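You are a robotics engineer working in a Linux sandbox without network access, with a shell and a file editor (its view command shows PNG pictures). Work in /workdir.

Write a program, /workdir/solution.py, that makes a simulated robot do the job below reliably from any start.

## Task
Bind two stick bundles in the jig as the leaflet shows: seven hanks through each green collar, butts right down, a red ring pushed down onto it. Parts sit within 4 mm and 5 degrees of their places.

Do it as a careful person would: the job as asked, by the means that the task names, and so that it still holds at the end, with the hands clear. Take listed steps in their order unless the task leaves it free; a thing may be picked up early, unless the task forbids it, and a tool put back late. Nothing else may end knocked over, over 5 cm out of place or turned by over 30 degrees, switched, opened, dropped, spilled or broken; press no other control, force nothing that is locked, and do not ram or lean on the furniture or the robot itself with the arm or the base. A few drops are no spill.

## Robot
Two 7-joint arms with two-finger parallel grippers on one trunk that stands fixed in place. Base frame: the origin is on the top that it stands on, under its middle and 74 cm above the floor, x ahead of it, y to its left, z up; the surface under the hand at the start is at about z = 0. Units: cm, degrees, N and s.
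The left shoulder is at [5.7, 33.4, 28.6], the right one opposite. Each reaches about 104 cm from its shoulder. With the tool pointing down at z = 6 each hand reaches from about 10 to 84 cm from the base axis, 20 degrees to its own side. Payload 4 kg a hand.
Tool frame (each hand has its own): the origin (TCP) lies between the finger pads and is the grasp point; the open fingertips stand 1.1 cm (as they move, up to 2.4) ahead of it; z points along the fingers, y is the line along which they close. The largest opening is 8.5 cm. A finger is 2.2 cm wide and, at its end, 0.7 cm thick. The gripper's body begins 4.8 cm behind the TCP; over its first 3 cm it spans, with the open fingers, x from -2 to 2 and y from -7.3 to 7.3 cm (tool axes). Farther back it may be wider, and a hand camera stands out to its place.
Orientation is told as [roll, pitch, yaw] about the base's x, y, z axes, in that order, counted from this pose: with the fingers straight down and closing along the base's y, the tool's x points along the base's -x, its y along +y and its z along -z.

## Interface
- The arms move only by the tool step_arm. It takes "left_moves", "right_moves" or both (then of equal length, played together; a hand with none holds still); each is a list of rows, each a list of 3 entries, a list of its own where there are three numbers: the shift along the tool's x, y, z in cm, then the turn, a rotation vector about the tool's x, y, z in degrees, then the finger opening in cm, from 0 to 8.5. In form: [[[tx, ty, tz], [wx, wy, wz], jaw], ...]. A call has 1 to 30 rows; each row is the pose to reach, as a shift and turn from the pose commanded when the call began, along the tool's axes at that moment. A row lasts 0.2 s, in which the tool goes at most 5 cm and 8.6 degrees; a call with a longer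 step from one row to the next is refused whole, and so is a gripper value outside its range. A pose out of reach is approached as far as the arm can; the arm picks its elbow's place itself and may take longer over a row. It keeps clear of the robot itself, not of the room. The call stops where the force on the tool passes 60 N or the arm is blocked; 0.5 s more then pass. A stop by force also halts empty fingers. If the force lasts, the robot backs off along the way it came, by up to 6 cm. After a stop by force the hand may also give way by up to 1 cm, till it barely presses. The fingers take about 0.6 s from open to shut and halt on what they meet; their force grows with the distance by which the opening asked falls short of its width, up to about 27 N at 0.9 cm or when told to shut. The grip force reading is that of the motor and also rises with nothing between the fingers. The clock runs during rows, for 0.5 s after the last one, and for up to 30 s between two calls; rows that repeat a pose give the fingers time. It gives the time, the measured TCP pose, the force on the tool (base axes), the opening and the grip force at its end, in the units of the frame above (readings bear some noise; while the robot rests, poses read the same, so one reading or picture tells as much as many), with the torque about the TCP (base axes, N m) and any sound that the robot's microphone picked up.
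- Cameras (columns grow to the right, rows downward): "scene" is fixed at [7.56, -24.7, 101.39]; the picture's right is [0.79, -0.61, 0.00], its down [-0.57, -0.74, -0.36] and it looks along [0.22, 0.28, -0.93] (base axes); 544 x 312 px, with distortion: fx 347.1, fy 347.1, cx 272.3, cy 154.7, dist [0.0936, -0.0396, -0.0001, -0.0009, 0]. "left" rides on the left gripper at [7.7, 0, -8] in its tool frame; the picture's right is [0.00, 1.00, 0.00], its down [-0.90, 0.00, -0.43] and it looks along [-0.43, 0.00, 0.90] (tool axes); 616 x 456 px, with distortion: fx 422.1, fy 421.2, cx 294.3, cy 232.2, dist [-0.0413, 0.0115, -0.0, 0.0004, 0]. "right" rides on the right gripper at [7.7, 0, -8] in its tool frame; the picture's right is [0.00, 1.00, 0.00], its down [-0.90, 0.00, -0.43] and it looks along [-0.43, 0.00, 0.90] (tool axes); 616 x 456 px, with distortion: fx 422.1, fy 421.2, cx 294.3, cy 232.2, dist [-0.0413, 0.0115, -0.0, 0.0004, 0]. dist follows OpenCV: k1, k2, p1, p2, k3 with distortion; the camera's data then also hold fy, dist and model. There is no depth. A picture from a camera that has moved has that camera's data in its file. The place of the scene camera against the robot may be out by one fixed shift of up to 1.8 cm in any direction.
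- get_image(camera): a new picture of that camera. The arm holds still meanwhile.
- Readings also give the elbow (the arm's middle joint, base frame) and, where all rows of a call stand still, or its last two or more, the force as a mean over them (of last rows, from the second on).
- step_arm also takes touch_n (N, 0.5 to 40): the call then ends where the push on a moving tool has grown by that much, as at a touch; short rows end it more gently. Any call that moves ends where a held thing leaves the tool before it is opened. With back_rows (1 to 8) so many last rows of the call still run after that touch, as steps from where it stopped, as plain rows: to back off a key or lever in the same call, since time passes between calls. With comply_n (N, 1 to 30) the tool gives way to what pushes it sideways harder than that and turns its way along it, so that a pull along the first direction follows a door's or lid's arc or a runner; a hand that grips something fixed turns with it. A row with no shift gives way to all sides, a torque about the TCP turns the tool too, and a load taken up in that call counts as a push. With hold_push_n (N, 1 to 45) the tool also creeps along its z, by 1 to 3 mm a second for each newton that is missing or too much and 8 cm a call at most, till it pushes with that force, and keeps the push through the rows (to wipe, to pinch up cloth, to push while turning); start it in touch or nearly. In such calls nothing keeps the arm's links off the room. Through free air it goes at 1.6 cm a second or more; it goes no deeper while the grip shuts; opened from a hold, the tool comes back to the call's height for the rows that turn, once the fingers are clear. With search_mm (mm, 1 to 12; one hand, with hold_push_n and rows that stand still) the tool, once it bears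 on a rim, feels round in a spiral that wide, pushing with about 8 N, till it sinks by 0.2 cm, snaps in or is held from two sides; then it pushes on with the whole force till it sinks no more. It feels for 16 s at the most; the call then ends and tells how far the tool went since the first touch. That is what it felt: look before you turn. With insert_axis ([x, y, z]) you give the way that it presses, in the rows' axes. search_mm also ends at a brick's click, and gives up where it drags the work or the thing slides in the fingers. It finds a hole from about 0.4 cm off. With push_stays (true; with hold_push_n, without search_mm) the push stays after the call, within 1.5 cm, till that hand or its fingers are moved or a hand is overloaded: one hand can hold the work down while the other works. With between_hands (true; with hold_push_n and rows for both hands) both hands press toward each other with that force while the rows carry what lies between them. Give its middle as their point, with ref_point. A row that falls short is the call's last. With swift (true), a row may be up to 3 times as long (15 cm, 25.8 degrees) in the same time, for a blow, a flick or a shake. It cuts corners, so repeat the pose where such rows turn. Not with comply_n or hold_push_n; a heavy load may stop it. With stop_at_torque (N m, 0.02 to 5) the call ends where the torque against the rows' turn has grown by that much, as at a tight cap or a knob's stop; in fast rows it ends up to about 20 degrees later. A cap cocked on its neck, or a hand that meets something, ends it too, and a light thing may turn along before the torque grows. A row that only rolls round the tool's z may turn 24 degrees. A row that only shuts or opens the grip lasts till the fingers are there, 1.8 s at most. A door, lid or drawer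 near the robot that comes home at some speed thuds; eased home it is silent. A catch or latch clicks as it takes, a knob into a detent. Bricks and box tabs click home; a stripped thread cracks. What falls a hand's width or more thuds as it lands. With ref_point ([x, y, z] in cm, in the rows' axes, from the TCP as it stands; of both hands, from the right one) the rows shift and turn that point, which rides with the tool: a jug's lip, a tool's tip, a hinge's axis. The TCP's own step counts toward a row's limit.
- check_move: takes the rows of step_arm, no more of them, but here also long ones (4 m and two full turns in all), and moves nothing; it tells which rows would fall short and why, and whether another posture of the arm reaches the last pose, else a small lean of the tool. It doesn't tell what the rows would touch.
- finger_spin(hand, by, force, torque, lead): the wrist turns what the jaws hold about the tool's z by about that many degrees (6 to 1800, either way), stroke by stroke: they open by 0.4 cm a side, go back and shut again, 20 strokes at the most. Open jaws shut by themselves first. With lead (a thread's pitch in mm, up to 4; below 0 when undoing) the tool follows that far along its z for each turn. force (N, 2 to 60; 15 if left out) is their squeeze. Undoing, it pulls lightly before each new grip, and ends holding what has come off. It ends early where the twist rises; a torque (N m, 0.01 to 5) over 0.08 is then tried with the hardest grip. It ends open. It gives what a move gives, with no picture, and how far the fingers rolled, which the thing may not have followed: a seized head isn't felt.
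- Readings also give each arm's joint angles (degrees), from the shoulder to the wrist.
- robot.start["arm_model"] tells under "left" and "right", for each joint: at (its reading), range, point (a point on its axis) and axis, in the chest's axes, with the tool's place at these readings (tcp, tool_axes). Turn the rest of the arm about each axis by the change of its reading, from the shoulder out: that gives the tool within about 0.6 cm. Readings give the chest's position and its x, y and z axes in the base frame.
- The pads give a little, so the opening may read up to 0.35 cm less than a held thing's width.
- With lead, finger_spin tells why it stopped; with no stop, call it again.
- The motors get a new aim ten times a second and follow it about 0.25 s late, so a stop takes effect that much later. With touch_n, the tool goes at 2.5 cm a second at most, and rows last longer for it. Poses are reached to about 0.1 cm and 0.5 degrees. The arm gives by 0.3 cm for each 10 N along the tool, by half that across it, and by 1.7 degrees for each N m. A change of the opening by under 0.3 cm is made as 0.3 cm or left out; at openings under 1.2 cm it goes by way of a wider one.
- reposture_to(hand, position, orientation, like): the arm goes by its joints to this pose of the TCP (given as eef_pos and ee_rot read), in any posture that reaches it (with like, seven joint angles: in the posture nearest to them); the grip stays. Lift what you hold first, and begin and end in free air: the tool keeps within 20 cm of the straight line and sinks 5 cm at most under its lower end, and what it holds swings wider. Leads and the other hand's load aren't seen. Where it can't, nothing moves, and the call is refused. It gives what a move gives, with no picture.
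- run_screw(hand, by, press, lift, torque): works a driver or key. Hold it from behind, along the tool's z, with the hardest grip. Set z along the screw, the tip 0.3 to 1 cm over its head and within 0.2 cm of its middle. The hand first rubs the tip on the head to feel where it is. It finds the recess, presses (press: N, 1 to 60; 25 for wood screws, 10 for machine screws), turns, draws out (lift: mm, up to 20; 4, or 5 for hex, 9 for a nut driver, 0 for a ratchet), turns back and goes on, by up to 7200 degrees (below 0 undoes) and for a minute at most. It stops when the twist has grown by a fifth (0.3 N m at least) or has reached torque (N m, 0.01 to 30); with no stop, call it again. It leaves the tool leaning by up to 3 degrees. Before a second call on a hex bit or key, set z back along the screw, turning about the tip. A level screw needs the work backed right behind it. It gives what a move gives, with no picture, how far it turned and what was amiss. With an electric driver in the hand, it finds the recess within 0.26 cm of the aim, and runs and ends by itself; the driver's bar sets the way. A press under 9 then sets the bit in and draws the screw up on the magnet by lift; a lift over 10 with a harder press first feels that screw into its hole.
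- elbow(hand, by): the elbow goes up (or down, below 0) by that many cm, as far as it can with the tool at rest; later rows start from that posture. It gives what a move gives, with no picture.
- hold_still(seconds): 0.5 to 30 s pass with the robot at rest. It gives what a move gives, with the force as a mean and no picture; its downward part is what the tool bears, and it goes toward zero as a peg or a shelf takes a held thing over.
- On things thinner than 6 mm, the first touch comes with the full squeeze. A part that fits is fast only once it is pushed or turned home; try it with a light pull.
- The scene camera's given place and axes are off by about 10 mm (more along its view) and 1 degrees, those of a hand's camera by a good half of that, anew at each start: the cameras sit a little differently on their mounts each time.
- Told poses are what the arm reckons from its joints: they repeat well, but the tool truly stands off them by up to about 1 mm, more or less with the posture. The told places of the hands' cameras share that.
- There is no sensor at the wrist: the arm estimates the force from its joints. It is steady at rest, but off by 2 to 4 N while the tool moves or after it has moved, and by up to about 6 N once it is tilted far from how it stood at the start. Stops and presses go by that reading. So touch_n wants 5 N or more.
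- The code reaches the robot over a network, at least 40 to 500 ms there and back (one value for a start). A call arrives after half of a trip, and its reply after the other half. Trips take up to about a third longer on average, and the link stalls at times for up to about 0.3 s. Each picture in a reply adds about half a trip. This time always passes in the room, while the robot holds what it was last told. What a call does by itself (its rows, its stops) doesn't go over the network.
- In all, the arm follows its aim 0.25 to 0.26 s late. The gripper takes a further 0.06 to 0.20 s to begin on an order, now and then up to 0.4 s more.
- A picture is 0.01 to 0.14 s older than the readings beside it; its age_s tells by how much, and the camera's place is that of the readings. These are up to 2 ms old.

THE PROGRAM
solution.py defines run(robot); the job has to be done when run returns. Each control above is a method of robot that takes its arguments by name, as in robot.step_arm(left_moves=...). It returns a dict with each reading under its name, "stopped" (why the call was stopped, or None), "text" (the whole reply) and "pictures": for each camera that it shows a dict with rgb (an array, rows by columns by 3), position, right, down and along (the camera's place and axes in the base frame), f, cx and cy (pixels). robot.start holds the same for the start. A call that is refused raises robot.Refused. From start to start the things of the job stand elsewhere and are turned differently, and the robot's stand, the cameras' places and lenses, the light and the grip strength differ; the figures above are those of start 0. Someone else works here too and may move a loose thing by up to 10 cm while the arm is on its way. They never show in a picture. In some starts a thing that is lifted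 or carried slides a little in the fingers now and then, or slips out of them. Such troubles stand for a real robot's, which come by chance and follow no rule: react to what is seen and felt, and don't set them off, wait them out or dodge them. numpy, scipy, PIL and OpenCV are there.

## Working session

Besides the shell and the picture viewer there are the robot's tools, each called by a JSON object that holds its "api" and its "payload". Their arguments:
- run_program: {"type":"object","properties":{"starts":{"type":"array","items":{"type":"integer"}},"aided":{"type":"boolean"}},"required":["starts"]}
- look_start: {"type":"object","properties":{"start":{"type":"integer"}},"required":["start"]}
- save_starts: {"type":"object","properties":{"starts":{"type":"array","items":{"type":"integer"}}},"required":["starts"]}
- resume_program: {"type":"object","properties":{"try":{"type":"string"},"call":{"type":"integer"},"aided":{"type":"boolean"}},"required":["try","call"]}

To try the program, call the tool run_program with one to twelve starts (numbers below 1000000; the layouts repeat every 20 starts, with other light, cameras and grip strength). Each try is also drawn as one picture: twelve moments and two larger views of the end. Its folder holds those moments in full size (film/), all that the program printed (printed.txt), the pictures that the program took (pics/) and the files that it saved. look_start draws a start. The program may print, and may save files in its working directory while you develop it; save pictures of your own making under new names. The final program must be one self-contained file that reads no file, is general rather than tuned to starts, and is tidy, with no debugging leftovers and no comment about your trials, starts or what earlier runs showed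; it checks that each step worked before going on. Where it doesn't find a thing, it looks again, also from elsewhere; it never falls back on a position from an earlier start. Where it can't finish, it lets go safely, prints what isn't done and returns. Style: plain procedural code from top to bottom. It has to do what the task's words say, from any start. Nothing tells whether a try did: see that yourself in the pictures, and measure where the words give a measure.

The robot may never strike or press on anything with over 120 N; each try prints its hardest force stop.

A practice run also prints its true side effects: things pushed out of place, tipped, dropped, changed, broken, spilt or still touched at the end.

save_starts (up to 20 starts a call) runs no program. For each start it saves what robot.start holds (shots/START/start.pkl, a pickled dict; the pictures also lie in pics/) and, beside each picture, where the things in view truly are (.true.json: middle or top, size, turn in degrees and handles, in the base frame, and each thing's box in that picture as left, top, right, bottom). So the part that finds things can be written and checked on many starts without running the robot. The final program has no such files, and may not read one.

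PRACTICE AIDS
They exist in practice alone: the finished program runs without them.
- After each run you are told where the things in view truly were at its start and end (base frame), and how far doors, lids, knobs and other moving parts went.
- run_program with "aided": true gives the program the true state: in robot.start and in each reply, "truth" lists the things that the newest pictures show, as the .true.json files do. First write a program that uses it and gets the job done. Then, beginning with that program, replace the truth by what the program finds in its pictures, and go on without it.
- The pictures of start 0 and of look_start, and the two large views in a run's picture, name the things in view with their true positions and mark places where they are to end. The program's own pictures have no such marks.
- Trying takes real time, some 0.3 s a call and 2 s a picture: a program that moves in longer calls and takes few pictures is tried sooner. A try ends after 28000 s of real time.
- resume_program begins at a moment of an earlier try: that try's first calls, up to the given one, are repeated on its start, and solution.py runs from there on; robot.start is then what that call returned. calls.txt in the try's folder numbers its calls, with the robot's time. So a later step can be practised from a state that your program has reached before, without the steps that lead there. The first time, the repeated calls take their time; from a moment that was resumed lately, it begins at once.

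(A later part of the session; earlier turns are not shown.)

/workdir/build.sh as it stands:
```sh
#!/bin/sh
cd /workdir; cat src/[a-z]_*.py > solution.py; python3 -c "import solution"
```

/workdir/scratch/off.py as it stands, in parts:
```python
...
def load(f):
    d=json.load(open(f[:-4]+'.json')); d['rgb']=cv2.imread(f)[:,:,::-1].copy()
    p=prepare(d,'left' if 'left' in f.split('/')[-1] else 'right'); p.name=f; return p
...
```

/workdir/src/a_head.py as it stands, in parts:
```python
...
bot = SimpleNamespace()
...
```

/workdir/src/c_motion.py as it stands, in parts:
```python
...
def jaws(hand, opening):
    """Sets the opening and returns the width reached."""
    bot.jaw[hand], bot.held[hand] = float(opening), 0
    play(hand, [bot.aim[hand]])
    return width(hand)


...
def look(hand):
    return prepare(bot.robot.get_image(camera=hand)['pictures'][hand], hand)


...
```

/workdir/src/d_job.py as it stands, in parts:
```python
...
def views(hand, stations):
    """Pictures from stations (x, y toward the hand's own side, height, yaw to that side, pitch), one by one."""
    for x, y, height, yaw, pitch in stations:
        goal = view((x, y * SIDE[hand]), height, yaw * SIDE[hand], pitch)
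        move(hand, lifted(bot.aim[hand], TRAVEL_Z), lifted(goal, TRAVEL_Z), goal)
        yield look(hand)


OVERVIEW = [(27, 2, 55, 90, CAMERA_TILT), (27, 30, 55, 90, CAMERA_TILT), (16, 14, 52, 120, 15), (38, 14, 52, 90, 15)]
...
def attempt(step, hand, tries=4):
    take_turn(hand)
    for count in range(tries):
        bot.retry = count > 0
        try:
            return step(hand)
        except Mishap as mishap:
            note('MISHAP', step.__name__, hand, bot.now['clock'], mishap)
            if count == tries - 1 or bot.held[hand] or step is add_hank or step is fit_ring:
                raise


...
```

```bash
cd /workdir; grep -v '^ *#' runs/012_start1/log.txt | grep -v refine | cut -c1-170; echo; grep -v refine runs/012_start3/log.txt | tail -22 | cut -c1-260
```

```text
  44.5 calibrate left 12 [34.43  0.69  0.07 -0.05  0.12 -0.39  0.39  0.53 -0.43] 1316 0.3
  48.8 rack 0.65 [ 0.1 -0.   0. ] 0
  83.2 calibrate right 12 [34.71  0.89  0.11  0.27  0.78  0.08 -0.02 -0.6   0.3 ] 1315 0.3
  87.8 rack 0.53 [-0.1 -0.   0. ] 0
  96.8 way right [18.89 -5.72  0.  ] 4 12.44 [ 18.89  -5.41   3.61 -90.   -15.  ] 1.75 [ 4.17 19.71 11.16 19.99  7.09  2.59 26.93 11.44]
 112.2 way right [34.72 -6.11  3.4 ] 4 17.84 [ 34.72  -5.8    7.01 -90.   -15.  ] 1.86 [ 4.46  7.63 13.7  20.24  8.12 12.43 29.45 32.87]
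 115.2 held collar [0.09 0.16 2.3 ] -0.14 0.89
 123.7 set collar [ 0.08 -0.02 -0.02] True
 129.1 collar [0.08 0.11 0.  ] 0.98
 146.9 collar [ 0.09 -0.02  0.  ] 1.0
 161.5 way left [20.17 14.44  0.  ] 4 12.44 [ 20.17  14.13   3.61  90.   -15.  ] 1.75 [ 5.45 18.32  5.8  19.99  4.61  2.59 26.93 11.44]
 176.4 way left [34.42  7.69  3.4 ] 4 17.84 [ 34.42   7.38   7.01  90.   -15.  ] 1.86 [ 6.73  7.63  6.09 21.55  5.78 12.77 29.3  32.72]
 179.4 held collar [0.23 0.   2.13] -0.54 1.0
 188.2 set collar [ 0.02 -0.03 -0.02] True
 194.0 collar [-0.  -0.1  0. ] 1.0
 208.2 hank [ 0.    0.05 -0.1   0.06] [-0.01  0.   -0.  ] [34.38 24.17 30.47]
 217.6 hank in left 180 [ 0.    0.06 24.45] [0.06 0.04 4.37] True [-2.5, -1.4, 0.1]
 245.0 hank [-0.1  -0.06  0.16  0.  ] [-0.1   0.01 -0.  ] [17.91 14.27 20.23]
 254.5 hank in right 180 [-0.1   0.   24.34] [0.06 0.04 4.48] True [0.8, 0.5, 0.1]
 274.4 hank [-0.12 -0.    0.14 -0.04] [-0.08  0.01 -0.  ] [19.33 12.85 21.42]
 285.0 hank in right 90 [-0.12 -0.04 24.4 ] [-0.06 -0.11  4.4 ] True [1.0, 0.6, 0.8]
 303.1 hank [-0.12 -0.09  0.18  0.02] [-0.05  0.   -0.  ] [19.23 13.22 16.86]
 314.4 hank in right 30 [-0.12  0.02 24.31] [0.01 0.02 4.53] True [0.5, 1.3, -0.2]
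 334.1 hank [-0.11 -0.21  0.16  0.  ] [-0.08  0.01 -0.  ] [16.35 12.65 19.75]
 345.2 hank in right 330 [-0.11  0.   24.19] [0.   0.03 4.66] True [1.4, 0.9, -0.6]
 363.5 hank [-0.1  -0.09  0.16  0.02] [-0.1   0.01 -0.  ] [21.85 14.43 21.  ]
 373.0 hank in right 150 [-0.1   0.02 24.31] [ 0.04 -0.03  4.53] True [1.1, 1.2, 0.3]
 392.5 hank [-0.09 -0.21  0.18  0.  ] [-0.11  0.01 -0.  ] [17.78 13.42 20.12]
 402.1 hank in right 210 [-0.09  0.   24.19] [-0.02 -0.06  4.62] True [1.7, 0.6, -1.1]
 423.2 hank [-0.07 -0.18  0.16  0.02] [-0.09  0.01 -0.  ] [19.75 12.98 20.07]
 433.5 hank in right 270 [-0.07  0.02 24.22] [0.06 0.03 4.66] True [0.8, 1.0, -0.5]
 458.5 hank [-0.01  0.07 -0.2  -0.02] [-0.02  0.   -0.  ] [50.13 25.99 29.73]
 468.9 hank in left 90 [-0.01 -0.02 24.47] [-0.06  0.01  4.33] True [-1.3, -0.7, 0.3]
 488.3 hank [-0.04  0.12 -0.16 -0.04] [ 0.01 -0.    0.  ] [39.96 25.74 24.8 ]
 500.0 hank in left 30 [-0.04 -0.04 24.52] [ 0.01 -0.04  4.24] True [-0.1, -1.8, -0.6]
 520.2 hank [-0.04  0.04 -0.18  0.1 ] [-0.01  0.   -0.  ] [34.76 30.53 32.97]
 531.6 hank in left 330 [-0.04  0.1  24.44] [ 0.07 -0.01  4.35] True [-2.0, -1.2, 0.5]
 549.7 hank [ 0.09  0.1  -0.26 -0.08] [ 0. -0.  0.] [41.04 27.29 28.39]
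 559.7 hank in left 150 [ 0.09 -0.08 24.5 ] [ 0.01 -0.02  4.32] True [-1.2, -1.3, 0.1]
 579.6 hank [-0.06  0.12 -0.16 -0.02] [-0.03  0.   -0.  ] [42.73 21.43 25.93]
 589.5 hank in left 210 [-0.06 -0.02 24.52] [ 0.03 -0.05  4.26] True [-1.9, -1.4, 0.4]
 610.3 hank [-0.02  0.05 -0.2  -0.04] [-0.02  0.   -0.  ] [40.24 27.3  31.33]
 620.8 hank in left 270 [-0.02 -0.04 24.45] [-0.01 -0.04  4.33] True [-0.8, -0.3, 1.6]
 635.7 gather 3.43 0.0
 648.2 gather 3.36 0.0
 658.9 gather 3.39 0.0
 669.9 way left [22.8  25.72  0.  ] 4 11.15 [ 22.8   25.12   2.82  90.   -30.  ] 2.22 [ 3.48 15.5   3.81 19.99  5.78  2.59 24.43 11.44]
 684.9 way left [39.49 20.19  4.  ] 4 17.15 [ 39.79  20.71   6.82 240.   -30.  ] 3.09 [ 4.43  2.7   4.04 15.22  7.08  3.09 24.14 27.96]
 693.9 held ring [-0.03 -0.04  2.49] -0.54 0.97
 703.0 set ring [-0.03  0.02 -0.07] True
 706.1 way left [39.49 20.19  4.  ] 4 12.75 [39.85 21.19  6.41 70.07 62.  ] 12.35 [10.21  0.96 16.24 15.07 11.84  3.19 20.85 -0.06]
 724.6 way left [34.42  7.69  6.2 ] 4 30.11 [34.95  8.61  8.61 60.07 62.  ] 10.41 [ 8.67  2.13 17.61 20.67 15.14  4.18 18.76 -0.04]
 728.1 held ring [-0.91 -0.08  1.78] 1.74 1.0
 735.8 ring down [ 0.01  0.01 23.2 ] True [-4.0, -0.7, 1.0]
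 744.0 ring down [ 0.01 -0.02  7.23] True [-3.4, -1.5, 0.7]
 749.2 ring down [-0.03 -0.04  6.16] False [-4.6, -1.7, 2.0]
 753.4 ring [-0.06 -0.06  0.17] [-0.03 -0.06  1.  ] 0.56
 773.0 gather 3.43 0.1
 785.6 gather 3.43 0.1
 796.5 gather 3.43 0.2
 807.8 way right [ 14.52 -24.78   0.  ] 4 11.15 [  14.82  -24.26    2.82 -120.    -30.  ] 2.37 [ 5.26 22.73  2.69 19.99  5.46  2.59 26.93 11.44]
 822.9 way right [ 39.71 -18.62   4.  ] 4 17.15 [  40.01  -19.14    6.82 -240.    -30.  ] 3.09 [ 3.72  2.8   2.88 24.79  6.84 11.81 23.88 30.69]
 828.3 held ring [ 0.5  -0.03  2.15] -1.78 0.94
 836.7 set ring [0.07 0.01 0.04] True
 839.9 way right [ 39.71 -18.62   4.  ] 4 12.75 [ 40.07 -19.62   6.41 -69.89  62.  ] 11.81 [10.23  1.06 16.1  14.92 11.55  3.5  20.42 -0.01]
 858.6 way right [34.72 -6.11  6.2 ] 4 30.11 [ 35.25  -7.03   8.61 -59.89  62.  ] 9.23 [ 8.67  2.23 18.04 20.87 15.12  4.52 18.36  0.19]
 862.1 held ring [-0.82  0.18  1.52] 3.01 0.97
 872.0 ring down [-0.02  0.02 23.25] True [4.3, 3.6, -0.5]
 880.4 ring down [0.   0.06 7.19] True [5.5, 3.5, 0.6]
 885.1 ring down [-0.06 -0.02  6.32] False [5.0, 4.1, 2.2]
 889.0 ring [-0.1  -0.06  0.07] [-0.01  0.06  1.  ] 0.54

       #95 step right t155.3 [37.96, -41.99, 44.0] [0.1, 0.3, -89.8] F[-0.3, 1.4, 0.9] w4.25 q[-15   3   1  79   0  98 106]  
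       #96 step right t158.4 [41.98, -17.45, 30.19] [0.1, 0.4, -89.8] F[-0.2, 1.3, 0.3] w4.25 q[ 10  13 -16  93   3  74  63]  
       #97 step right t161.7 [41.93, -17.33, 25.36] [0.1, 0.3, -89.8] F[0.0, 0.1, 0.4] w4.25 q[ 10  15 -16 100   4  66  62]  
       #98 step right t162.8 [41.93, -17.33, 25.35] [0.1, 0.3, -89.8] F[0.1, 0.2, 0.5] w1.04 q[ 10  15 -16 100   4  66  62]  
       #99 step right t164.2 [41.89, -17.46, 33.15] [0.1, 0.3, -89.8] F[0.8, -0.1, 0.0] w1.04 q[ 10  12 -16  89   3  79  64]  
       #100 step right t166.5 [26.85, -5.87, 33.19] [0.1, 0.3, -89.7] F[0.3, 1.0, 0.6] w1.04 q[ 27   6 -28  96   3  78  35]  
       #101 step right t167.3 [27.17, -6.0, 33.03] [0.1, 0.4, -89.8] F[-0.7, 0.4, -0.1] w1.04 q[ 26   6 -28  97   3  78  35]  
       #102 pic right
 167.3 hank [-0.24 -0.   -0.02  0.06] [-0.01  0.   -0.  ] [16.24 13.43 16.59]
       #103 step right t169.2 [34.47, -5.93, 32.99] [0.1, 0.0, -90.1] F[-0.9, 0.2, -0.3] w1.04 q[ 23  13 -26  89   6  79  40]  
       #104 step right t175.1 [34.43, -5.66, 28.8] [0.1, 0.0, -90.1] F[-0.6, 1.4, 0.8] w1.04 q[ 24  15 -25  94   7  72  39]  
 175.1 hank in right 180 [-0.24  0.06 24.4 ] [-0.03  0.03  4.4 ] True [-0.6, 1.4, 0.8]
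       #105 step right t176.1 [34.42, -5.66, 28.8] [0.1, 0.0, -90.1] F[-0.6, 1.3, 1.1] w2.23 q[ 24  15 -25  94   7  72  39]  
       #106 step right t177.2 [34.42, -5.66, 28.79] [0.1, 0.0, -90.1] F[-0.6, 1.4, 1.0] w0.0 q[ 24  15 -25  94   7  72  39]  
       #107 step right t178.0 [34.38, -5.7, 31.02] [0.1, 0.1, -90.1] F[1.3, 1.3, -0.2] w0.0 q[ 24  14 -26  91   6  76  40]  
       #108 step right t179.1 [34.39, -5.69, 30.98] [0.1, 0.0, -90.1] F[1.3, 1.3, 0.2] w4.19 q[ 24  14 -26  91   6  76  40]  
       #109 step right t180.8 [37.09, -20.14, 29.97] [0.1, 0.1, -90.1] F[0.7, 0.7, -0.4] w4.19 q[  6   6 -18 102   2  72  66]  
       #110 step right t183.3 [37.13, -20.06, 25.14] [0.0, 0.0, -90.1] F[0.0, 0.0, 0.0] w4.19 q[  6   9 -18 109   3  63  64]  
       #111 step right t184.5 [37.13, -20.06, 25.17] [0.0, 0.0, -90.1] F[-0.1, 0.0, 0.1] w1.04 q[  6   9 -18 109   3  63  64]  
       #112 step right t186.0 [37.09, -20.09, 33.03] [0.1, 0.0, -90.1] F[0.2, 0.4, 1.6] w1.04 q[  6   5 -18  98   2  78  66]  
       #113 step right t187.5 [30.18, -11.27, 33.0] [0.4, 0.0, -90.2] F[-0.8, 1.7, 1.0] w0.0 q[ 18   3 -26  99   2  78  46] stopped in row 6 (right hand): the held thing left the tool; the commanded pose is now the measured one 
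 187.5 MISHAP add_hank right 187.5 the part slipped out of the fingers
```

View /workdir/runs/012_start1/film.png

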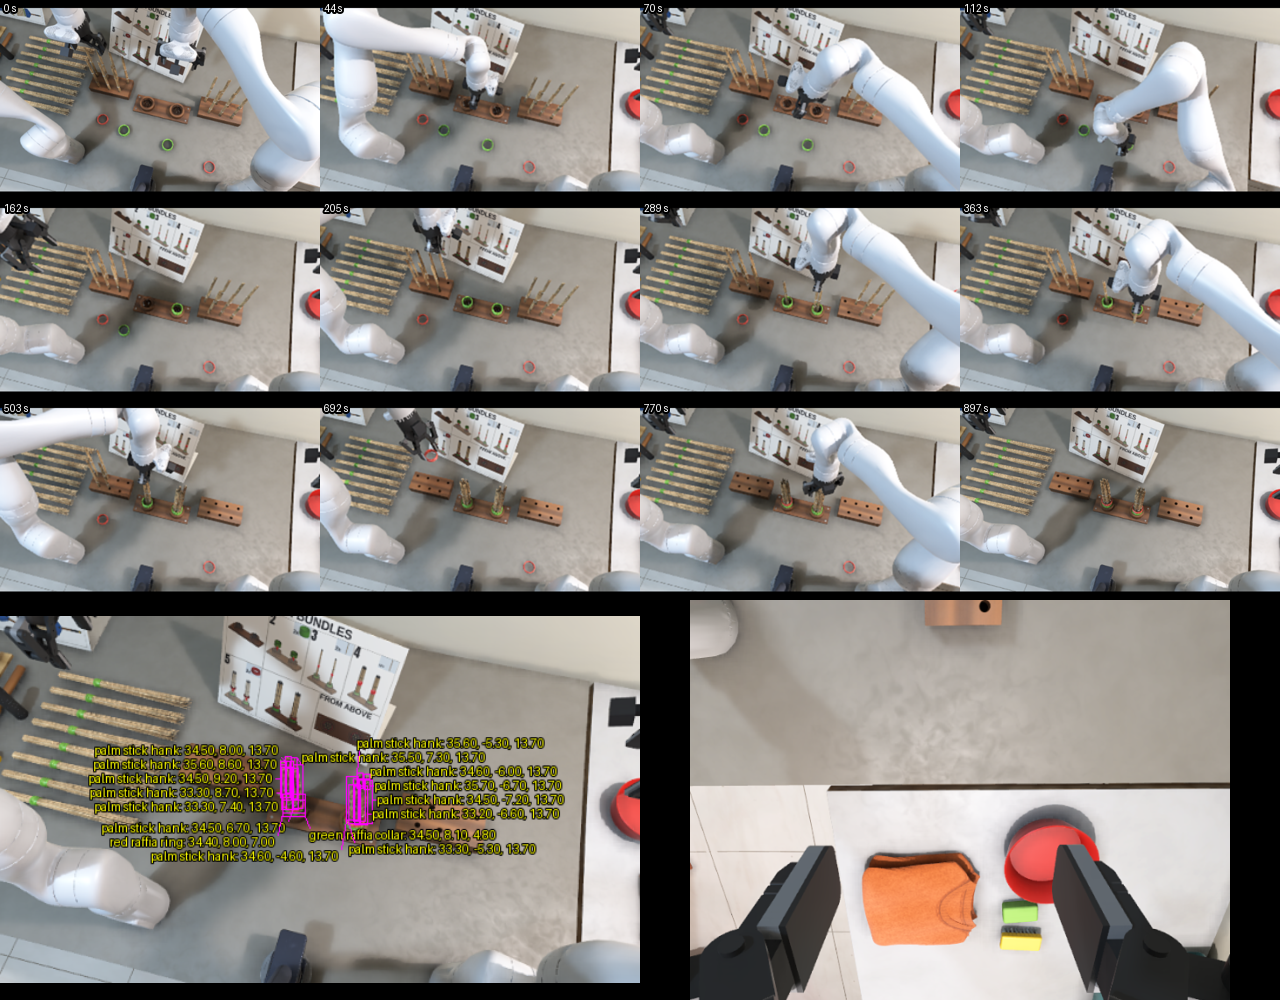

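```bash
cd /workdir && python3 - <<'E'
p='src/d_job.py'; s=open(p).read()
s=s.replace("""            if count == tries - 1 or bot.held[hand] or step is add_hank or step is fit_ring:
                raise
""","""            if count == tries - 1 or bot.held[hand]:
                raise
            if 'slipped' in str(mishap):
                print('slip', step.__name__, hand, bot.now['clock'])
                bot.robot.hold_still(seconds=2)
                bot.robot.get_image(camera='scene')
                look(hand)
                jaws(hand, 8.5)
                list(views(hand, OVERVIEW))
                if step is add_hank:
                    return
""")
open(p,'w').write(s)
E
./build.sh
```

```text
(no output)
```

{"api": "run_program", "payload": {"starts": [100,102,104,105,106,107,108,109]}}

```text
start 100: the program ran to its end; ended at 767 s after 369 calls; force stops 0; side effects: none; picture: runs/013_start100/film.png
truly, at the start (base frame, cm): palm stick hank middle [37.6, 24.5, 13.3], turned -90.0 degrees; palm stick hank middle [37.6, 19.5, 13.3], turned -90.0 degrees; palm stick hank middle [37.6, 14.5, 13.3], turned -90.0 degrees; palm stick hank middle [37.6, 9.5, 13.3], turned -90.0 degrees; palm stick hank middle [32.6, 22.0, 13.3], turned -90.0 degrees; palm stick hank middle [32.6, 17.0, 13.3], turned -90.0 degrees; palm stick hank middle [32.6, 12.0, 13.3], turned -90.0 degrees; green raffia collar middle [12.1, -1.6, 1.4], turned 6.0 degrees; red raffia ring middle [22.7, 25.0, 0.8], turned -13.0 degrees; palm stick hank middle [37.6, -27.5, 13.3], turned -90.0 degrees; palm stick hank middle [37.6, -32.5, 13.3], turned -90.0 degrees; palm stick hank middle [37.6, -37.5, 13.3], turned -90.0 degrees; palm stick hank middle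 [37.6, -42.5, 13.3], turned -90.0 degrees; palm stick hank middle [32.6, -30.0, 13.3], turned -90.0 degrees; palm stick hank middle [32.6, -35.0, 13.3], turned -90.0 degrees; palm stick hank middle [32.6, -40.0, 13.3], turned -90.0 degrees
truly, at the end (base frame, cm): palm stick hank middle [29.5, -0.6, 13.7], turned -90.0 degrees; palm stick hank middle [28.5, -2.7, 13.7], turned -90.0 degrees; palm stick hank middle [30.7, -2.7, 13.7], turned -90.0 degrees; palm stick hank middle [29.5, -2.0, 13.7], turned -90.0 degrees; palm stick hank middle [28.3, -1.4, 13.7], turned -89.0 degrees; palm stick hank middle [30.7, -1.3, 13.7], turned -90.0 degrees; palm stick hank middle [29.5, -3.5, 13.7], turned -90.0 degrees; green raffia collar middle [29.4, -2.0, 4.8], turned -28.0 degrees; red raffia ring middle [34.6, 10.4, 4.8], turned -28.0 degrees; palm stick hank middle [29.5, -16.0, 13.7], turned -90.0 degrees; palm stick hank middle [30.7, -15.2, 13.7], turned -90.0 degrees; palm stick hank middle [28.3, -15.4, 13.7], turned -90.0 degrees; palm stick hank middle [29.5, -14.6, 13.7], turned -90.0 degrees; palm stick hank middle [28.3, -16.7, 13.7], turned -90.0 degrees; green raffia collar middle [29.5, -16.0, 4.8], turned -91.0 degrees; red raffia ring middle [20.4, -27.9, 0.8], turned 50.0 degrees
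Not done: there is no clear way to the part

start 102: the program ran to its end; ended at 746 s after 368 calls; force stops 0; side effects: none; picture: runs/013_start102/film.png
truly, at the start (base frame, cm): palm stick hank middle [42.6, 34.5, 13.3], turned -90.0 degrees; palm stick hank middle [42.6, 29.5, 13.3], turned -90.0 degrees; palm stick hank middle [42.6, 24.5, 13.3], turned -90.0 degrees; palm stick hank middle [42.6, 19.5, 13.3], turned -90.0 degrees; palm stick hank middle [37.6, 32.0, 13.3], turned -90.0 degrees; palm stick hank middle [37.6, 27.0, 13.3], turned -90.0 degrees; palm stick hank middle [37.6, 22.0, 13.3], turned -90.0 degrees; green raffia collar middle [19.1, 17.2, 1.4], turned -4.0 degrees; red raffia ring middle [17.0, 32.1, 0.8], turned 118.0 degrees; palm stick hank middle [42.6, -17.5, 13.3], turned -90.0 degrees; palm stick hank middle [42.6, -22.5, 13.3], turned -90.0 degrees; palm stick hank middle [42.6, -27.5, 13.3], turned -90.0 degrees; palm stick hank middle [42.6, -32.5, 13.3], turned -90.0 degrees; palm stick hank middle [37.6, -20.0, 13.3], turned -90.0 degrees; palm stick hank middle [37.6, -25.0, 13.3], turned -90.0 degrees; palm stick hank middle [37.6, -30.0, 13.3], turned -90.0 degrees
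truly, at the end (base frame, cm): palm stick hank middle [34.5, 9.3, 13.7], turned -90.0 degrees; palm stick hank middle [33.3, 7.3, 13.7], turned -90.0 degrees; palm stick hank middle [35.7, 7.4, 13.7], turned -90.0 degrees; palm stick hank middle [34.5, 8.0, 13.7], turned -90.0 degrees; palm stick hank middle [33.3, 8.6, 13.7], turned -90.0 degrees; palm stick hank middle [35.6, 8.7, 13.7], turned -90.0 degrees; palm stick hank middle [34.5, 6.7, 13.7], turned -90.0 degrees; green raffia collar middle [34.5, 8.0, 4.8], turned -1.0 degrees; red raffia ring middle [34.4, 8.1, 7.0], turned 169.0 degrees; palm stick hank middle [34.5, -6.0, 13.7], turned -90.0 degrees; palm stick hank middle [35.7, -5.3, 13.7], turned -89.0 degrees; palm stick hank middle [33.4, -5.3, 13.7], turned -90.0 degrees; palm stick hank middle [34.5, -7.4, 13.7], turned -90.0 degrees; palm stick hank middle [34.5, -4.7, 13.7], turned -90.0 degrees; palm stick hank middle [35.7, -6.6, 13.7], turned -90.0 degrees; palm stick hank middle [33.3, -6.7, 13.7], turned -90.0 degrees
done

start 104: the program ran to its end; ended at 768 s after 392 calls; force stops 0; side effects: none; picture: runs/013_start104/film.png
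truly, at the start (base frame, cm): palm stick hank middle [42.6, 29.5, 13.3], turned -90.0 degrees; palm stick hank middle [42.6, 24.5, 13.3], turned -90.0 degrees; palm stick hank middle [42.6, 19.5, 13.3], turned -90.0 degrees; palm stick hank middle [42.6, 14.5, 13.3], turned -90.0 degrees; palm stick hank middle [37.6, 27.0, 13.3], turned -90.0 degrees; palm stick hank middle [37.6, 22.0, 13.3], turned -90.0 degrees; palm stick hank middle [37.6, 17.0, 13.3], turned -90.0 degrees; green raffia collar middle [11.6, 4.2, 1.4], turned 63.0 degrees; red raffia ring middle [29.2, 21.1, 0.8], turned -65.0 degrees; palm stick hank middle [42.6, -22.5, 13.3], turned -90.0 degrees; palm stick hank middle [42.6, -27.5, 13.3], turned -90.0 degrees; palm stick hank middle [42.6, -32.5, 13.3], turned -90.0 degrees; palm stick hank middle [42.6, -37.5, 13.3], turned -90.0 degrees; palm stick hank middle [37.6, -25.0, 13.3], turned -90.0 degrees; palm stick hank middle [37.6, -30.0, 13.3], turned -90.0 degrees; palm stick hank middle [37.6, -35.0, 13.3], turned -90.0 degrees
truly, at the end (base frame, cm): palm stick hank middle [34.5, 4.4, 13.7], turned -90.0 degrees; palm stick hank middle [33.3, 2.3, 13.7], turned -90.0 degrees; palm stick hank middle [35.7, 2.3, 13.7], turned -90.0 degrees; palm stick hank middle [34.5, 3.0, 13.7], turned -90.0 degrees; palm stick hank middle [33.3, 3.7, 13.7], turned -90.0 degrees; palm stick hank middle [35.6, 3.7, 13.7], turned -90.0 degrees; palm stick hank middle [34.5, 1.7, 13.7], turned -90.0 degrees; green raffia collar middle [34.4, 3.0, 4.8], turned 23.0 degrees; red raffia ring middle [34.6, 3.0, 7.0], turned -101.0 degrees; palm stick hank middle [34.5, -11.0, 13.7], turned -90.0 degrees; palm stick hank middle [35.5, -10.4,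 13.7], turned -90.0 degrees; palm stick hank middle [33.3, -10.3, 13.7], turned -90.0 degrees; palm stick hank middle [34.5, -12.3, 13.7], turned -90.0 degrees; palm stick hank middle [34.5, -9.7, 13.7], turned -84.0 degrees; palm stick hank middle [35.6, -11.7, 13.7], turned -90.0 degrees; palm stick hank middle [33.3, -11.7, 13.7], turned -90.0 degrees
slip seat_collar left 131.6
done

start 105: the program ran to its end; ended at 665 s after 364 calls; force stops 0; side effects: none; picture: runs/013_start105/film.png
truly, at the start (base frame, cm): palm stick hank middle [37.6, 34.5, 13.3], turned -90.0 degrees; palm stick hank middle [37.6, 29.5, 13.3], turned -90.0 degrees; palm stick hank middle [37.6, 24.5, 13.3], turned -90.0 degrees; palm stick hank middle [37.6, 19.5, 13.3], turned -90.0 degrees; palm stick hank middle [32.6, 32.0, 13.3], turned -90.0 degrees; palm stick hank middle [32.6, 27.0, 13.3], turned -90.0 degrees; palm stick hank middle [32.6, 22.0, 13.3], turned -90.0 degrees; green raffia collar middle [17.8, 16.8, 1.4], turned -32.0 degrees; red raffia ring middle [18.1, 27.1, 0.8], turned -165.0 degrees; palm stick hank middle [37.6, -17.5, 13.3], turned -90.0 degrees; palm stick hank middle [37.6, -22.5, 13.3], turned -90.0 degrees; palm stick hank middle [37.6, -27.5, 13.3], turned -90.0 degrees; palm stick hank middle [37.6, -32.5, 13.3], turned -90.0 degrees; palm stick hank middle [32.6, -20.0, 13.3], turned -90.0 degrees; palm stick hank middle [32.6, -25.0, 13.3], turned -90.0 degrees; palm stick hank middle [32.6, -30.0, 13.3], turned -90.0 degrees
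truly, at the end (base frame, cm): palm stick hank middle [29.4, 9.3, 13.7], turned -90.0 degrees; palm stick hank middle [28.2, 7.2, 13.7], turned -90.0 degrees; palm stick hank middle [30.7, 7.3, 13.7], turned -90.0 degrees; palm stick hank middle [29.5, 8.0, 13.7], turned -90.0 degrees; palm stick hank middle [28.3, 8.7, 13.7], turned -90.0 degrees; palm stick hank middle [30.8, 8.7, 13.7], turned -90.0 degrees; green raffia collar middle [29.5, 8.0, 4.8], turned -30.0 degrees; red raffia ring middle [34.8, 20.8, 4.8], turned -75.0 degrees; palm stick hank middle [29.5, -5.9, 13.7], turned -90.0 degrees; palm stick hank middle [30.7, -5.2, 13.7], turned -90.0 degrees; palm stick hank middle [28.3, -5.3, 13.7], turned -90.0 degrees; palm stick hank middle [29.5, -4.6, 13.7], turned -91.0 degrees; palm stick hank middle [28.2, -6.7, 13.7], turned -90.0 degrees; green raffia collar middle [29.5, -5.9, 4.8], turned 141.0 degrees; red raffia ring middle [20.8, -26.8, 0.8], turned 81.0 degrees
Not done: there is no clear way to the part

start 106: the program ran to its end; ended at 751 s after 359 calls; force stops 0; side effects: none; picture: runs/013_start106/film.png
truly, at the start (base frame, cm): palm stick hank middle [32.6, 34.5, 13.3], turned -90.0 degrees; palm stick hank middle [32.6, 29.5, 13.3], turned -90.0 degrees; palm stick hank middle [32.6, 24.5, 13.3], turned -90.0 degrees; palm stick hank middle [32.6, 19.5, 13.3], turned -90.0 degrees; palm stick hank middle [27.6, 32.0, 13.3], turned -90.0 degrees; palm stick hank middle [27.6, 27.0, 13.3], turned -90.0 degrees; palm stick hank middle [27.6, 22.0, 13.3], turned -90.0 degrees; green raffia collar middle [17.4, 18.7, 1.4], turned 165.0 degrees; red raffia ring middle [6.2, 17.5, 0.8], turned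 -172.0 degrees; palm stick hank middle [32.6, -17.5, 13.3], turned -90.0 degrees; palm stick hank middle [32.6, -22.5, 13.3], turned -90.0 degrees; palm stick hank middle [32.6, -27.5, 13.3], turned -90.0 degrees; palm stick hank middle [32.6, -32.5, 13.3], turned -90.0 degrees; palm stick hank middle [27.6, -20.0, 13.3], turned -90.0 degrees; palm stick hank middle [27.6, -25.0, 13.3], turned -90.0 degrees; palm stick hank middle [27.6, -30.0, 13.3], turned -90.0 degrees
truly, at the end (base frame, cm): palm stick hank middle [24.5, 9.4, 13.7], turned -88.0 degrees; palm stick hank middle [22.9, 7.3, 13.7], turned -91.0 degrees; palm stick hank middle [25.6, 7.3, 13.7], turned -90.0 degrees; palm stick hank middle [24.5, 8.0, 13.7], turned -90.0 degrees; palm stick hank middle [23.4, 8.7, 13.7], turned -90.0 degrees; palm stick hank middle [25.6, 8.7, 13.7], turned -90.0 degrees; palm stick hank middle [24.5, 6.5, 13.7], turned -90.0 degrees; green raffia collar middle [24.5, 8.0, 4.8], turned 166.0 degrees; red raffia ring middle [29.7, 20.7, 4.8], turned -53.0 degrees; palm stick hank middle [24.5, -6.0, 13.7], turned -90.0 degrees; palm stick hank middle [25.6, -5.3, 13.7], turned -90.0 degrees; palm stick hank middle [23.4, -5.2, 13.7], turned -90.0 degrees; palm stick hank middle [32.0, -32.6, 13.3], turned -90.0 degrees; palm stick hank middle [24.5, -4.6, 13.7], turned -90.0 degrees; palm stick hank middle [23.4, -6.6, 13.7], turned -90.0 degrees; green raffia collar middle [24.5, -6.0, 4.8], turned -169.0 degrees
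slip add_hank right 363.7
Not done: there is no clear way to the part

start 107: the program ran to its end; ended at 730 s after 386 calls; force stops 0; side effects: bind ring2 is still touched; picture: runs/013_start107/film.png
truly, at the start (base frame, cm): palm stick hank middle [42.6, 24.5, 13.3], turned -90.0 degrees; palm stick hank middle [42.6, 19.5, 13.3], turned -90.0 degrees; palm stick hank middle [42.6, 14.5, 13.3], turned -90.0 degrees; palm stick hank middle [42.6, 9.5, 13.3], turned -90.0 degrees; palm stick hank middle [37.6, 22.0, 13.3], turned -90.0 degrees; palm stick hank middle [37.6, 17.0, 13.3], turned -90.0 degrees; palm stick hank middle [37.6, 12.0, 13.3], turned -90.0 degrees; green raffia collar middle [20.5, -1.5, 1.4], turned -37.0 degrees; red raffia ring middle [21.9, 22.2, 0.8], turned 3.0 degrees; palm stick hank middle [42.6, -27.5, 13.3], turned -90.0 degrees; palm stick hank middle [42.6, -32.5, 13.3], turned -90.0 degrees; palm stick hank middle [42.6, -37.5, 13.3], turned -90.0 degrees; palm stick hank middle [42.6, -42.5, 13.3], turned -90.0 degrees; palm stick hank middle [37.6, -30.0, 13.3], turned -90.0 degrees; palm stick hank middle [37.6, -35.0, 13.3], turned -90.0 degrees; palm stick hank middle [37.6, -40.0, 13.3], turned -90.0 degrees
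truly, at the end (base frame, cm): palm stick hank middle [34.5, -0.8, 13.7], turned -90.0 degrees; palm stick hank middle [33.3, -2.7, 13.7], turned -90.0 degrees; palm stick hank middle [35.7, -2.7, 13.7], turned -90.0 degrees; palm stick hank middle [34.5, -2.0, 13.7], turned -90.0 degrees; palm stick hank middle [33.4, -1.4, 13.7], turned -90.0 degrees; palm stick hank middle [35.7, -1.4, 13.7], turned -90.0 degrees; palm stick hank middle [34.4, -3.3, 13.7], turned -90.0 degrees; green raffia collar middle [34.4, -2.0, 4.8], turned -36.0 degrees; red raffia ring middle [34.5, -2.0, 7.0], turned 142.0 degrees; palm stick hank middle [34.5, -16.0, 13.7], turned -90.0 degrees; palm stick hank middle [35.6, -15.3, 13.7], turned -90.0 degrees; palm stick hank middle [33.3, -15.3, 13.7], turned -90.0 degrees; palm stick hank middle [34.5, -17.4, 13.7], turned -90.0 degrees; palm stick hank middle [34.5, -14.6, 13.7], turned -90.0 degrees; palm stick hank middle [35.7, -16.6, 13.7], turned -90.0 degrees; palm stick hank middle [33.3, -16.8, 13.7], turned -90.0 degrees
Not done: there is no clear way to the part

start 108: the program ran to its end; ended at 647 s after 302 calls; force stops 0; side effects: bind ring1 is still touched; picture: runs/013_start108/film.png
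truly, at the start (base frame, cm): palm stick hank middle [42.6, 24.5, 13.3], turned -90.0 degrees; palm stick hank middle [42.6, 19.5, 13.3], turned -90.0 degrees; palm stick hank middle [42.6, 14.5, 13.3], turned -90.0 degrees; palm stick hank middle [42.6, 9.5, 13.3], turned -90.0 degrees; palm stick hank middle [37.6, 22.0, 13.3], turned -90.0 degrees; palm stick hank middle [37.6, 17.0, 13.3], turned -90.0 degrees; palm stick hank middle [37.6, 12.0, 13.3], turned -90.0 degrees; green raffia collar middle [18.3, -6.0, 1.4], turned -144.0 degrees; red raffia ring middle [28.1, 18.2, 0.8], turned -38.0 degrees; palm stick hank middle [42.6, -27.5, 13.3], turned -90.0 degrees; palm stick hank middle [42.6, -32.5, 13.3], turned -90.0 degrees; palm stick hank middle [42.6, -37.5, 13.3], turned -90.0 degrees; palm stick hank middle [42.6, -42.5, 13.3], turned -90.0 degrees; palm stick hank middle [37.6, -30.0, 13.3], turned -90.0 degrees; palm stick hank middle [37.6, -35.0, 13.3], turned -90.0 degrees; palm stick hank middle [37.6, -40.0, 13.3], turned -90.0 degrees
truly, at the end (base frame, cm): palm stick hank middle [34.4, -0.7, 13.7], turned -90.0 degrees; palm stick hank middle [33.4, -2.7, 13.7], turned -90.0 degrees; palm stick hank middle [35.8, -2.7, 13.7], turned -90.0 degrees; palm stick hank middle [34.5, -2.0, 13.7], turned -90.0 degrees; palm stick hank middle [33.3, -1.3, 13.7], turned -90.0 degrees; palm stick hank middle [35.8, -1.3, 13.7], turned -90.0 degrees; palm stick hank middle [34.5, -3.4, 13.7], turned -89.0 degrees; green raffia collar middle [34.6, -1.9, 4.8], turned -145.0 degrees; red raffia ring middle [34.5, -2.0, 26.5], turned -59.0 degrees; palm stick hank middle [34.6, -16.0, 13.7], turned -90.0 degrees; palm stick hank middle [35.7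, -15.3, 13.7], turned -98.0 degrees; palm stick hank middle [33.3, -15.3, 13.7], turned -90.0 degrees; palm stick hank middle [34.5, -17.3, 13.7], turned -90.0 degrees; palm stick hank middle [34.5, -14.6, 13.7], turned -90.0 degrees; palm stick hank middle [35.8, -16.6, 13.7], turned -82.0 degrees; palm stick hank middle [33.2, -16.6, 13.7], turned -90.0 degrees
Not done: the ring would not go down the bundle

start 109: the program ran to its end; ended at 663 s after 298 calls; force stops 0; side effects: bind ring1 is still touched; picture: runs/013_start109/film.png
truly, at the start (base frame, cm): palm stick hank middle [42.6, 44.5, 13.3], turned -90.0 degrees; palm stick hank middle [42.6, 39.5, 13.3], turned -90.0 degrees; palm stick hank middle [42.6, 34.5, 13.3], turned -90.0 degrees; palm stick hank middle [42.6, 29.5, 13.3], turned -90.0 degrees; palm stick hank middle [37.6, 42.0, 13.3], turned -90.0 degrees; palm stick hank middle [37.6, 37.0, 13.3], turned -90.0 degrees; palm stick hank middle [37.6, 32.0, 13.3], turned -90.0 degrees; green raffia collar middle [20.6, 14.5, 1.4], turned 12.0 degrees; red raffia ring middle [26.3, 38.0, 0.8], turned 51.0 degrees; palm stick hank middle [42.6, -7.5, 13.3], turned -90.0 degrees; palm stick hank middle [42.6, -12.5, 13.3], turned -90.0 degrees; palm stick hank middle [42.6, -17.5, 13.3], turned -90.0 degrees; palm stick hank middle [42.6, -22.5, 13.3], turned -90.0 degrees; palm stick hank middle [37.6, -10.0, 13.3], turned -90.0 degrees; palm stick hank middle [37.6, -15.0, 13.3], turned -90.0 degrees; palm stick hank middle [37.6, -20.0, 13.3], turned -90.0 degrees
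truly, at the end (base frame, cm): palm stick hank middle [34.5, 19.4, 13.7], turned -82.0 degrees; palm stick hank middle [33.3, 17.4, 13.7], turned -90.0 degrees; palm stick hank middle [35.7, 17.3, 13.7], turned -84.0 degrees; palm stick hank middle [34.5, 18.0, 13.7], turned -90.0 degrees; palm stick hank middle [33.4, 18.7, 13.7], turned -90.0 degrees; palm stick hank middle [35.7, 18.6, 13.7], turned -90.0 degrees; palm stick hank middle [34.6, 16.7, 13.7], turned -90.0 degrees; green raffia collar middle [34.5, 18.1, 4.8], turned 12.0 degrees; red raffia ring middle [39.8, 30.4, 4.8], turned 37.0 degrees; palm stick hank middle [34.5, 4.0, 13.7], turned -90.0 degrees; palm stick hank middle [35.8, 4.7, 13.7], turned -90.0 degrees; palm stick hank middle [33.3, 4.7, 13.7], turned -90.0 degrees; palm stick hank middle [34.4, 2.7, 13.7], turned -90.0 degrees; palm stick hank middle [34.5, 5.4, 13.7], turned -90.0 degrees; palm stick hank middle [35.7, 3.3, 13.7], turned -90.0 degrees; palm stick hank middle [33.3, 3.3, 13.7], turned -90.0 degrees
Not done: there is no clear way to the part
```

```bash
cd /workdir && cat > scratch/ev.sh <<'E'
#!/bin/sh
# unusual events in the logs of a run
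for d in /workdir/runs/$1*; do echo "== $(basename $d)"; grep -v '^ *#' $d/log.txt | python3 -c "
import sys,re
for l in sys.stdin:
    w=l.split()
    if len(w)<2: continue
    n=[float(x) for x in re.findall(r'-?\d+\.?\d*',l)]
    show=False
    if 'MISHAP' in l or 'Error' in l or 'File' in l or 'EVENT' in l: show=True
    elif w[1]=='hank' and w[2]=='in': show='False' in l
    elif w[1]=='hank' and w[2]=='stayed': show=True
    elif w[1]=='hank': show=abs(n[1])>.5 or abs(n[2])>.5 or abs(n[4])>.4 or min(n[-2:])<8
    elif w[1]=='collar': show=max(abs(n[1]),abs(n[2]))>.12
    elif w[1]=='ring': show=True
    elif w[1]=='held': show=abs(n[4])>3 or n[5]<.8
    if show: print(l.rstrip()[:170])
"; done
E
chmod +x scratch/ev.sh; scratch/ev.sh 013; for s in 100 105 106 107 109; do grep -B3 MISHAP runs/013_start$s/log.txt | grep " way " | head -2 | cut -c1-200; done
```

```text
== 013_start100
 618.9 MISHAP fit_ring left 618.9 there is no clear way to the part
 668.9 MISHAP fit_ring left 668.9 there is no clear way to the part
 717.7 MISHAP fit_ring left 717.7 there is no clear way to the part
 766.3 MISHAP fit_ring left 766.3 there is no clear way to the part
== 013_start102
 609.5 ring down [ 0.06  0.01 23.21] True [-0.6, 1.7, -2.0]
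 616.9 ring down [-0.06 -0.03  7.19] True [0.9, 2.9, -1.1]
 621.1 ring down [0.   0.05 6.15] False [1.7, 1.2, -1.0]
 624.5 ring [-0.05  0.02  0.14] [-0.01 -0.02  1.  ] 0.51
 725.4 ring down [ 0.04  0.   23.21] True [4.4, 2.4, 3.3]
 732.7 ring down [-0.03 -0.07  7.21] True [3.9, 4.1, 3.3]
 736.8 ring down [0.03 0.02 6.21] False [5.6, 4.3, 3.3]
 739.7 ring [ 0.06 -0.04  0.09] [-0.01  0.03  1.  ] 0.56
== 013_start104
 131.6 MISHAP seat_collar left 131.6 the part slipped out of the fingers
 150.6 collar [-7.03 -1.1   0.  ] 0.09
 636.0 ring down [ 0.02 -0.03 23.07] True [-1.6, 1.0, 1.3]
 643.4 ring down [0.02 0.05 7.25] True [-1.2, -2.0, 0.3]
 647.6 ring down [0.   0.05 6.26] False [-1.2, -0.5, 2.2]
 650.3 ring [ 0.04 -0.05  0.08] [-0.01 -0.07  1.  ] 0.53
 747.4 ring down [-0.06  0.   23.23] True [-0.4, -1.2, 2.0]
 754.9 ring down [-0.06 -0.    7.18] True [0.2, -1.3, 2.0]
 758.8 ring down [0.   0.02 6.24] False [-0.1, -1.8, 1.7]
 761.7 ring [-0.04  0.02  0.01] [-0.04  0.04  1.  ] 0.53
== 013_start105
 138.2 collar [ 0.02 -0.13  0.  ] 0.99
 480.5 hank [ 0.27 -0.05  0.02  0.12] [-0.26  0.01 -0.  ] [11.53  7.74 10.95]
 550.9 MISHAP fit_ring left 550.9 there is no clear way to the part
 591.7 MISHAP fit_ring left 591.7 there is no clear way to the part
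 628.5 MISHAP fit_ring left 628.5 there is no clear way to the part
 664.7 MISHAP fit_ring left 664.7 there is no clear way to the part
== 013_start106
 363.7 MISHAP add_hank right 363.7 the part slipped out of the fingers
 618.4 MISHAP fit_ring left 618.4 there is no clear way to the part
 663.8 MISHAP fit_ring left 663.8 there is no clear way to the part
 707.8 MISHAP fit_ring left 707.8 there is no clear way to the part
 750.2 MISHAP fit_ring left 750.2 there is no clear way to the part
== 013_start107
 543.1 MISHAP fit_ring left 543.1 the fingers did not close on the part
 638.3 ring down [ 0.1   0.   23.23] True [1.4, 0.4, 0.6]
 645.6 ring down [-0.04 -0.04  7.21] True [1.2, 1.1, 1.4]
 649.6 ring down [-0.02  0.02  6.2 ] False [2.7, -0.1, 2.1]
 652.4 ring [-0.01 -0.01  0.28] [-0.01 -0.04  1.  ] 0.55
 730.0 MISHAP fit_ring right 730.0 there is no clear way to the part
== 013_start108
 646.4 ring down [ 0.18  0.04 25.67] False [0.6, 0.2, -0.5]
 646.4 MISHAP fit_ring left 646.4 the ring would not go down the bundle
== 013_start109
 538.1 hank in left 210 [ 0.    0.1  24.45] [ 0.05 -0.02  5.69] False [-0.8, 0.3, -0.9]
 663.0 MISHAP fit_ring left 663.0 there is no clear way to the part
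 618.9 way left [34.49 10.68  4.  ] 4 12.75 [34.85 11.67  6.41 69.94 62.  ] 26.78 [ 1.99  1.04  5.89 22.2   3.94 11.29 16.49 -2.08]
 618.9 MISHAP fit_ring left 618.9 there is no clear way to the part
 550.9 way left [34.64 20.64  4.  ] 4 12.75 [35.   21.63  6.41 70.25 62.  ] 22.31 [10.21  0.96 13.32 18.86 12.28  3.5  21.   -1.56]
 550.9 MISHAP fit_ring left 550.9 there is no clear way to the part
 618.4 way left [29.61 20.46  4.  ] 4 12.75 [29.61 21.52  6.41 90.08 62.  ] 36.73 [ 8.81  2.28  4.44 22.86 11.42  5.49 16.87 -3.28]
 618.4 MISHAP fit_ring left 618.4 there is no clear way to the part
 730.0 way right [ 34.42 -15.9    6.2 ] 4 30.11 [ 34.95 -16.81   8.61 -59.95  62.  ] 11.96 [ 8.67  2.45 18.31 18.15 15.91  2.44 21.3  -0.35]
 730.0 MISHAP fit_ring right 730.0 there is no clear way to the part
 663.0 way left [34.62 17.94  6.2 ] 4 30.11 [35.15 18.86  8.61 60.17 62.  ] 12.31 [ 8.67  2.22 18.83 16.94 16.19  1.95 21.89 -0.35]
 663.0 MISHAP fit_ring left 663.0 there is no clear way to the part
```

```bash
cd /workdir && python3 - <<'E'
import pickle
d=pickle.load(open('shots/3/start.pkl','rb'))
for j in d['arm_model']['left']['joints'] if 'joints' in d['arm_model']['left'] else d['arm_model']['left'].items(): print(j)
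E
sed -n '/ 58[0-9]\.[0-9] set ring/,/ring \[/p' runs/013_start102/log.txt | cut -c1-170 | head -30; grep -B12 -A3 "did not close" runs/013_start107/log.txt | cut -c1-200
```

```text
('at', [-13.51, 8.24, -34.8, 92.38, 4.76, 80.9, 158.17])
('range', [[-175.0, 175.0], [-126.0, 126.0], [-175.0, 175.0], [2.0, 145.0], [-175.0, 175.0], [-117.0, 117.0], [-175.0, 175.0]])
('point', [[6.0, 33.0, -12.83], [5.87, 33.52, 0.0], [8.66, 34.85, 20.82], [11.36, 34.96, 41.7], [30.24, 26.74, 38.44], [39.95, 22.84, 36.76], [39.94, 22.83, 20.01]])
('axis', [[0.0, 0.0, -1.0], [-0.2337, 0.9723, 0.0], [0.1393, 0.0335, 0.9897], [0.3573, 0.9304, -0.0818], [0.917, -0.3661, -0.1588], [0.3708, 0.9287, 0.0001], [-0.0005, 0.0003, -1.0]])
('slides', [False, False, False, False, False, False, False])
('tcp', [39.93, 22.84, 5.81])
('tool_axes', [[-1.0, -0.0012, 0.0005], [-0.0012, 1.0, 0.0003], [-0.0005, 0.0003, -1.0]])
 582.2 set ring [0.03 0.01 0.08] True
       #290 step left t583.2 [39.83, 21.01, 6.8] [-0.1, -29.9, -120.0] F[0.4, 0.6, -2.6] w7.1 q[-147  -55 -119  111  -62   85   -1]  
       #291 step left t584.5 [41.03, 23.15, 13.18] [-0.1, -29.9, -120.0] F[0.0, -1.2, -3.2] w7.1 q[-148  -49 -114  106  -55   91   -5]  
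 584.5 way left [39.47 20.47  4.  ] 4 12.75 [39.83 21.47  6.41 70.05 62.  ] 12.21 [10.26  1.   16.19 15.28 11.85  3.13 20.94 -0.06]
       #292 step left t585.4 [41.03, 23.15, 13.14] [-0.2, -29.9, -120.0] F[-0.1, -1.3, -3.3] w7.1 q[-148  -50 -114  106  -55   91   -5]  
       #293 step left t592.1 [41.37, 25.37, 33.95] [0.0, 54.9, 82.9] F[0.6, 2.7, -1.0] w7.1 q[ -68   64 -102   98   13   72   68]  
       #294 step left t594.3 [41.33, 25.61, 12.73] [0.0, 62.4, 70.0] F[-0.5, 0.9, -1.3] w7.1 q[-61  90 -85  98  29  73  86]  
       #295 pic left
       #296 step left t595.9 [39.98, 21.55, 9.9] [0.0, 62.2, 70.0] F[-0.1, 1.1, 0.3] w7.1 q[-58  92 -82 103  32  65  84]  
       #297 step left t597.9 [39.99, 21.56, 6.35] [-0.1, 62.2, 70.0] F[1.5, 1.9, -1.2] w7.1 q[-58  95 -79 102  34  64  87]  
       #298 step left t599.5 [39.99, 21.58, 6.37] [-0.1, 62.2, 70.0] F[1.4, 1.9, -1.0] w4.88 q[-58  95 -79 102  34  64  87]  
 599.5 way left [34.44  7.92  6.2 ] 4 30.11 [34.97  8.84  8.61 60.05 62.  ] 10.34 [ 8.67  2.29 17.64 20.75 15.16  4.15 18.84 -0.04]
       #299 step left t602.7 [34.93, 8.83, 30.11] [0.1, 61.9, 60.3] F[0.5, 1.2, -1.6] w4.88 q[-42  71 -97 104  13  62  71]  
       #300 pic left
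 602.7 refine [-0.02  0.09] 73 0.67
 602.7 held ring [-0.92  0.01  1.7 ] 0.0 0.97
       #275 step left t528.7 [18.17, 10.11, 42.25] [0.1, 14.8, 119.9] F[0.2, -0.4, 2.2] w7.48 q[-30 -35 -36 101 -32  98  50]  
       #276 pic left
       #277 step left t531.8 [38.01, 9.53, 42.31] [0.2, 15.1, 90.0] F[-0.6, 0.9, 1.0] w7.48 q[-24  13 -64  80   0  85  52]  
       #278 pic left
 531.8 way left [22.03 22.15  0.  ] 4 11.59 [ 22.19  21.88   2.76 120.   -15.  ] 1.89 [ 6.66 16.55  2.41 14.24  3.12  7.8  29.12 25.19]
       #279 step left t533.9 [37.99, 9.53, 42.31] [0.1, 15.0, 90.1] F[-0.6, 0.9, 1.2] w7.0 q[-24  13 -64  80   0  85  52]  
       #280 step left t536.7 [22.75, 20.71, 11.55] [-0.1, -15.0, 120.1] F[1.5, -0.6, 2.3] w7.0 q[  6  25 -48 132  27  50 -14]  
       #281 pic left
       #282 step left t538.1 [22.12, 21.9, 6.3] [-0.1, -15.0, 120.1] F[0.3, -0.3, 2.5] w7.0 q[ 13  32 -39 137  37  39 -24]  
       #283 step left t540.3 [22.14, 21.85, 2.8] [-0.1, -15.0, 120.1] F[0.7, -1.1, -0.5] w7.0 q[ 19  38 -31 138  46  32 -31]  
       #284 step left t541.7 [22.15, 21.85, 2.81] [-0.1, -15.0, 120.1] F[0.7, -1.2, -0.5] w0.0 q[ 19  38 -31 139  46  32 -31]  
       #285 step left t543.1 [22.15, 21.84, 2.81] [-0.1, -15.0, 120.1] F[0.7, -1.1, -0.4] w7.04 q[ 19  38 -31 139  46  32 -31]  
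 543.1 MISHAP fit_ring left 543.1 the fingers did not close on the part
       #286 step left t544.1 [22.15, 21.84, 2.81] [-0.1, -15.0, 120.1] F[0.6, -1.1, -0.5] w7.51 q[ 19  38 -31 139  46  32 -31]  
       #287 step left t548.7 [34.56, -2.1, 29.95] [0.2, 0.2, 30.2] F[0.2, -0.5, 0.0] w7.51 q[ 12  37 -71  81  34  86  69]  
       #288 step left t551.3 [34.58, -2.06, 25.19] [-0.1, -0.2, 30.1] F[-1.0, -0.5, 0.6] w7.51 q[ 12  38 -69  88  36  79  67]  
```

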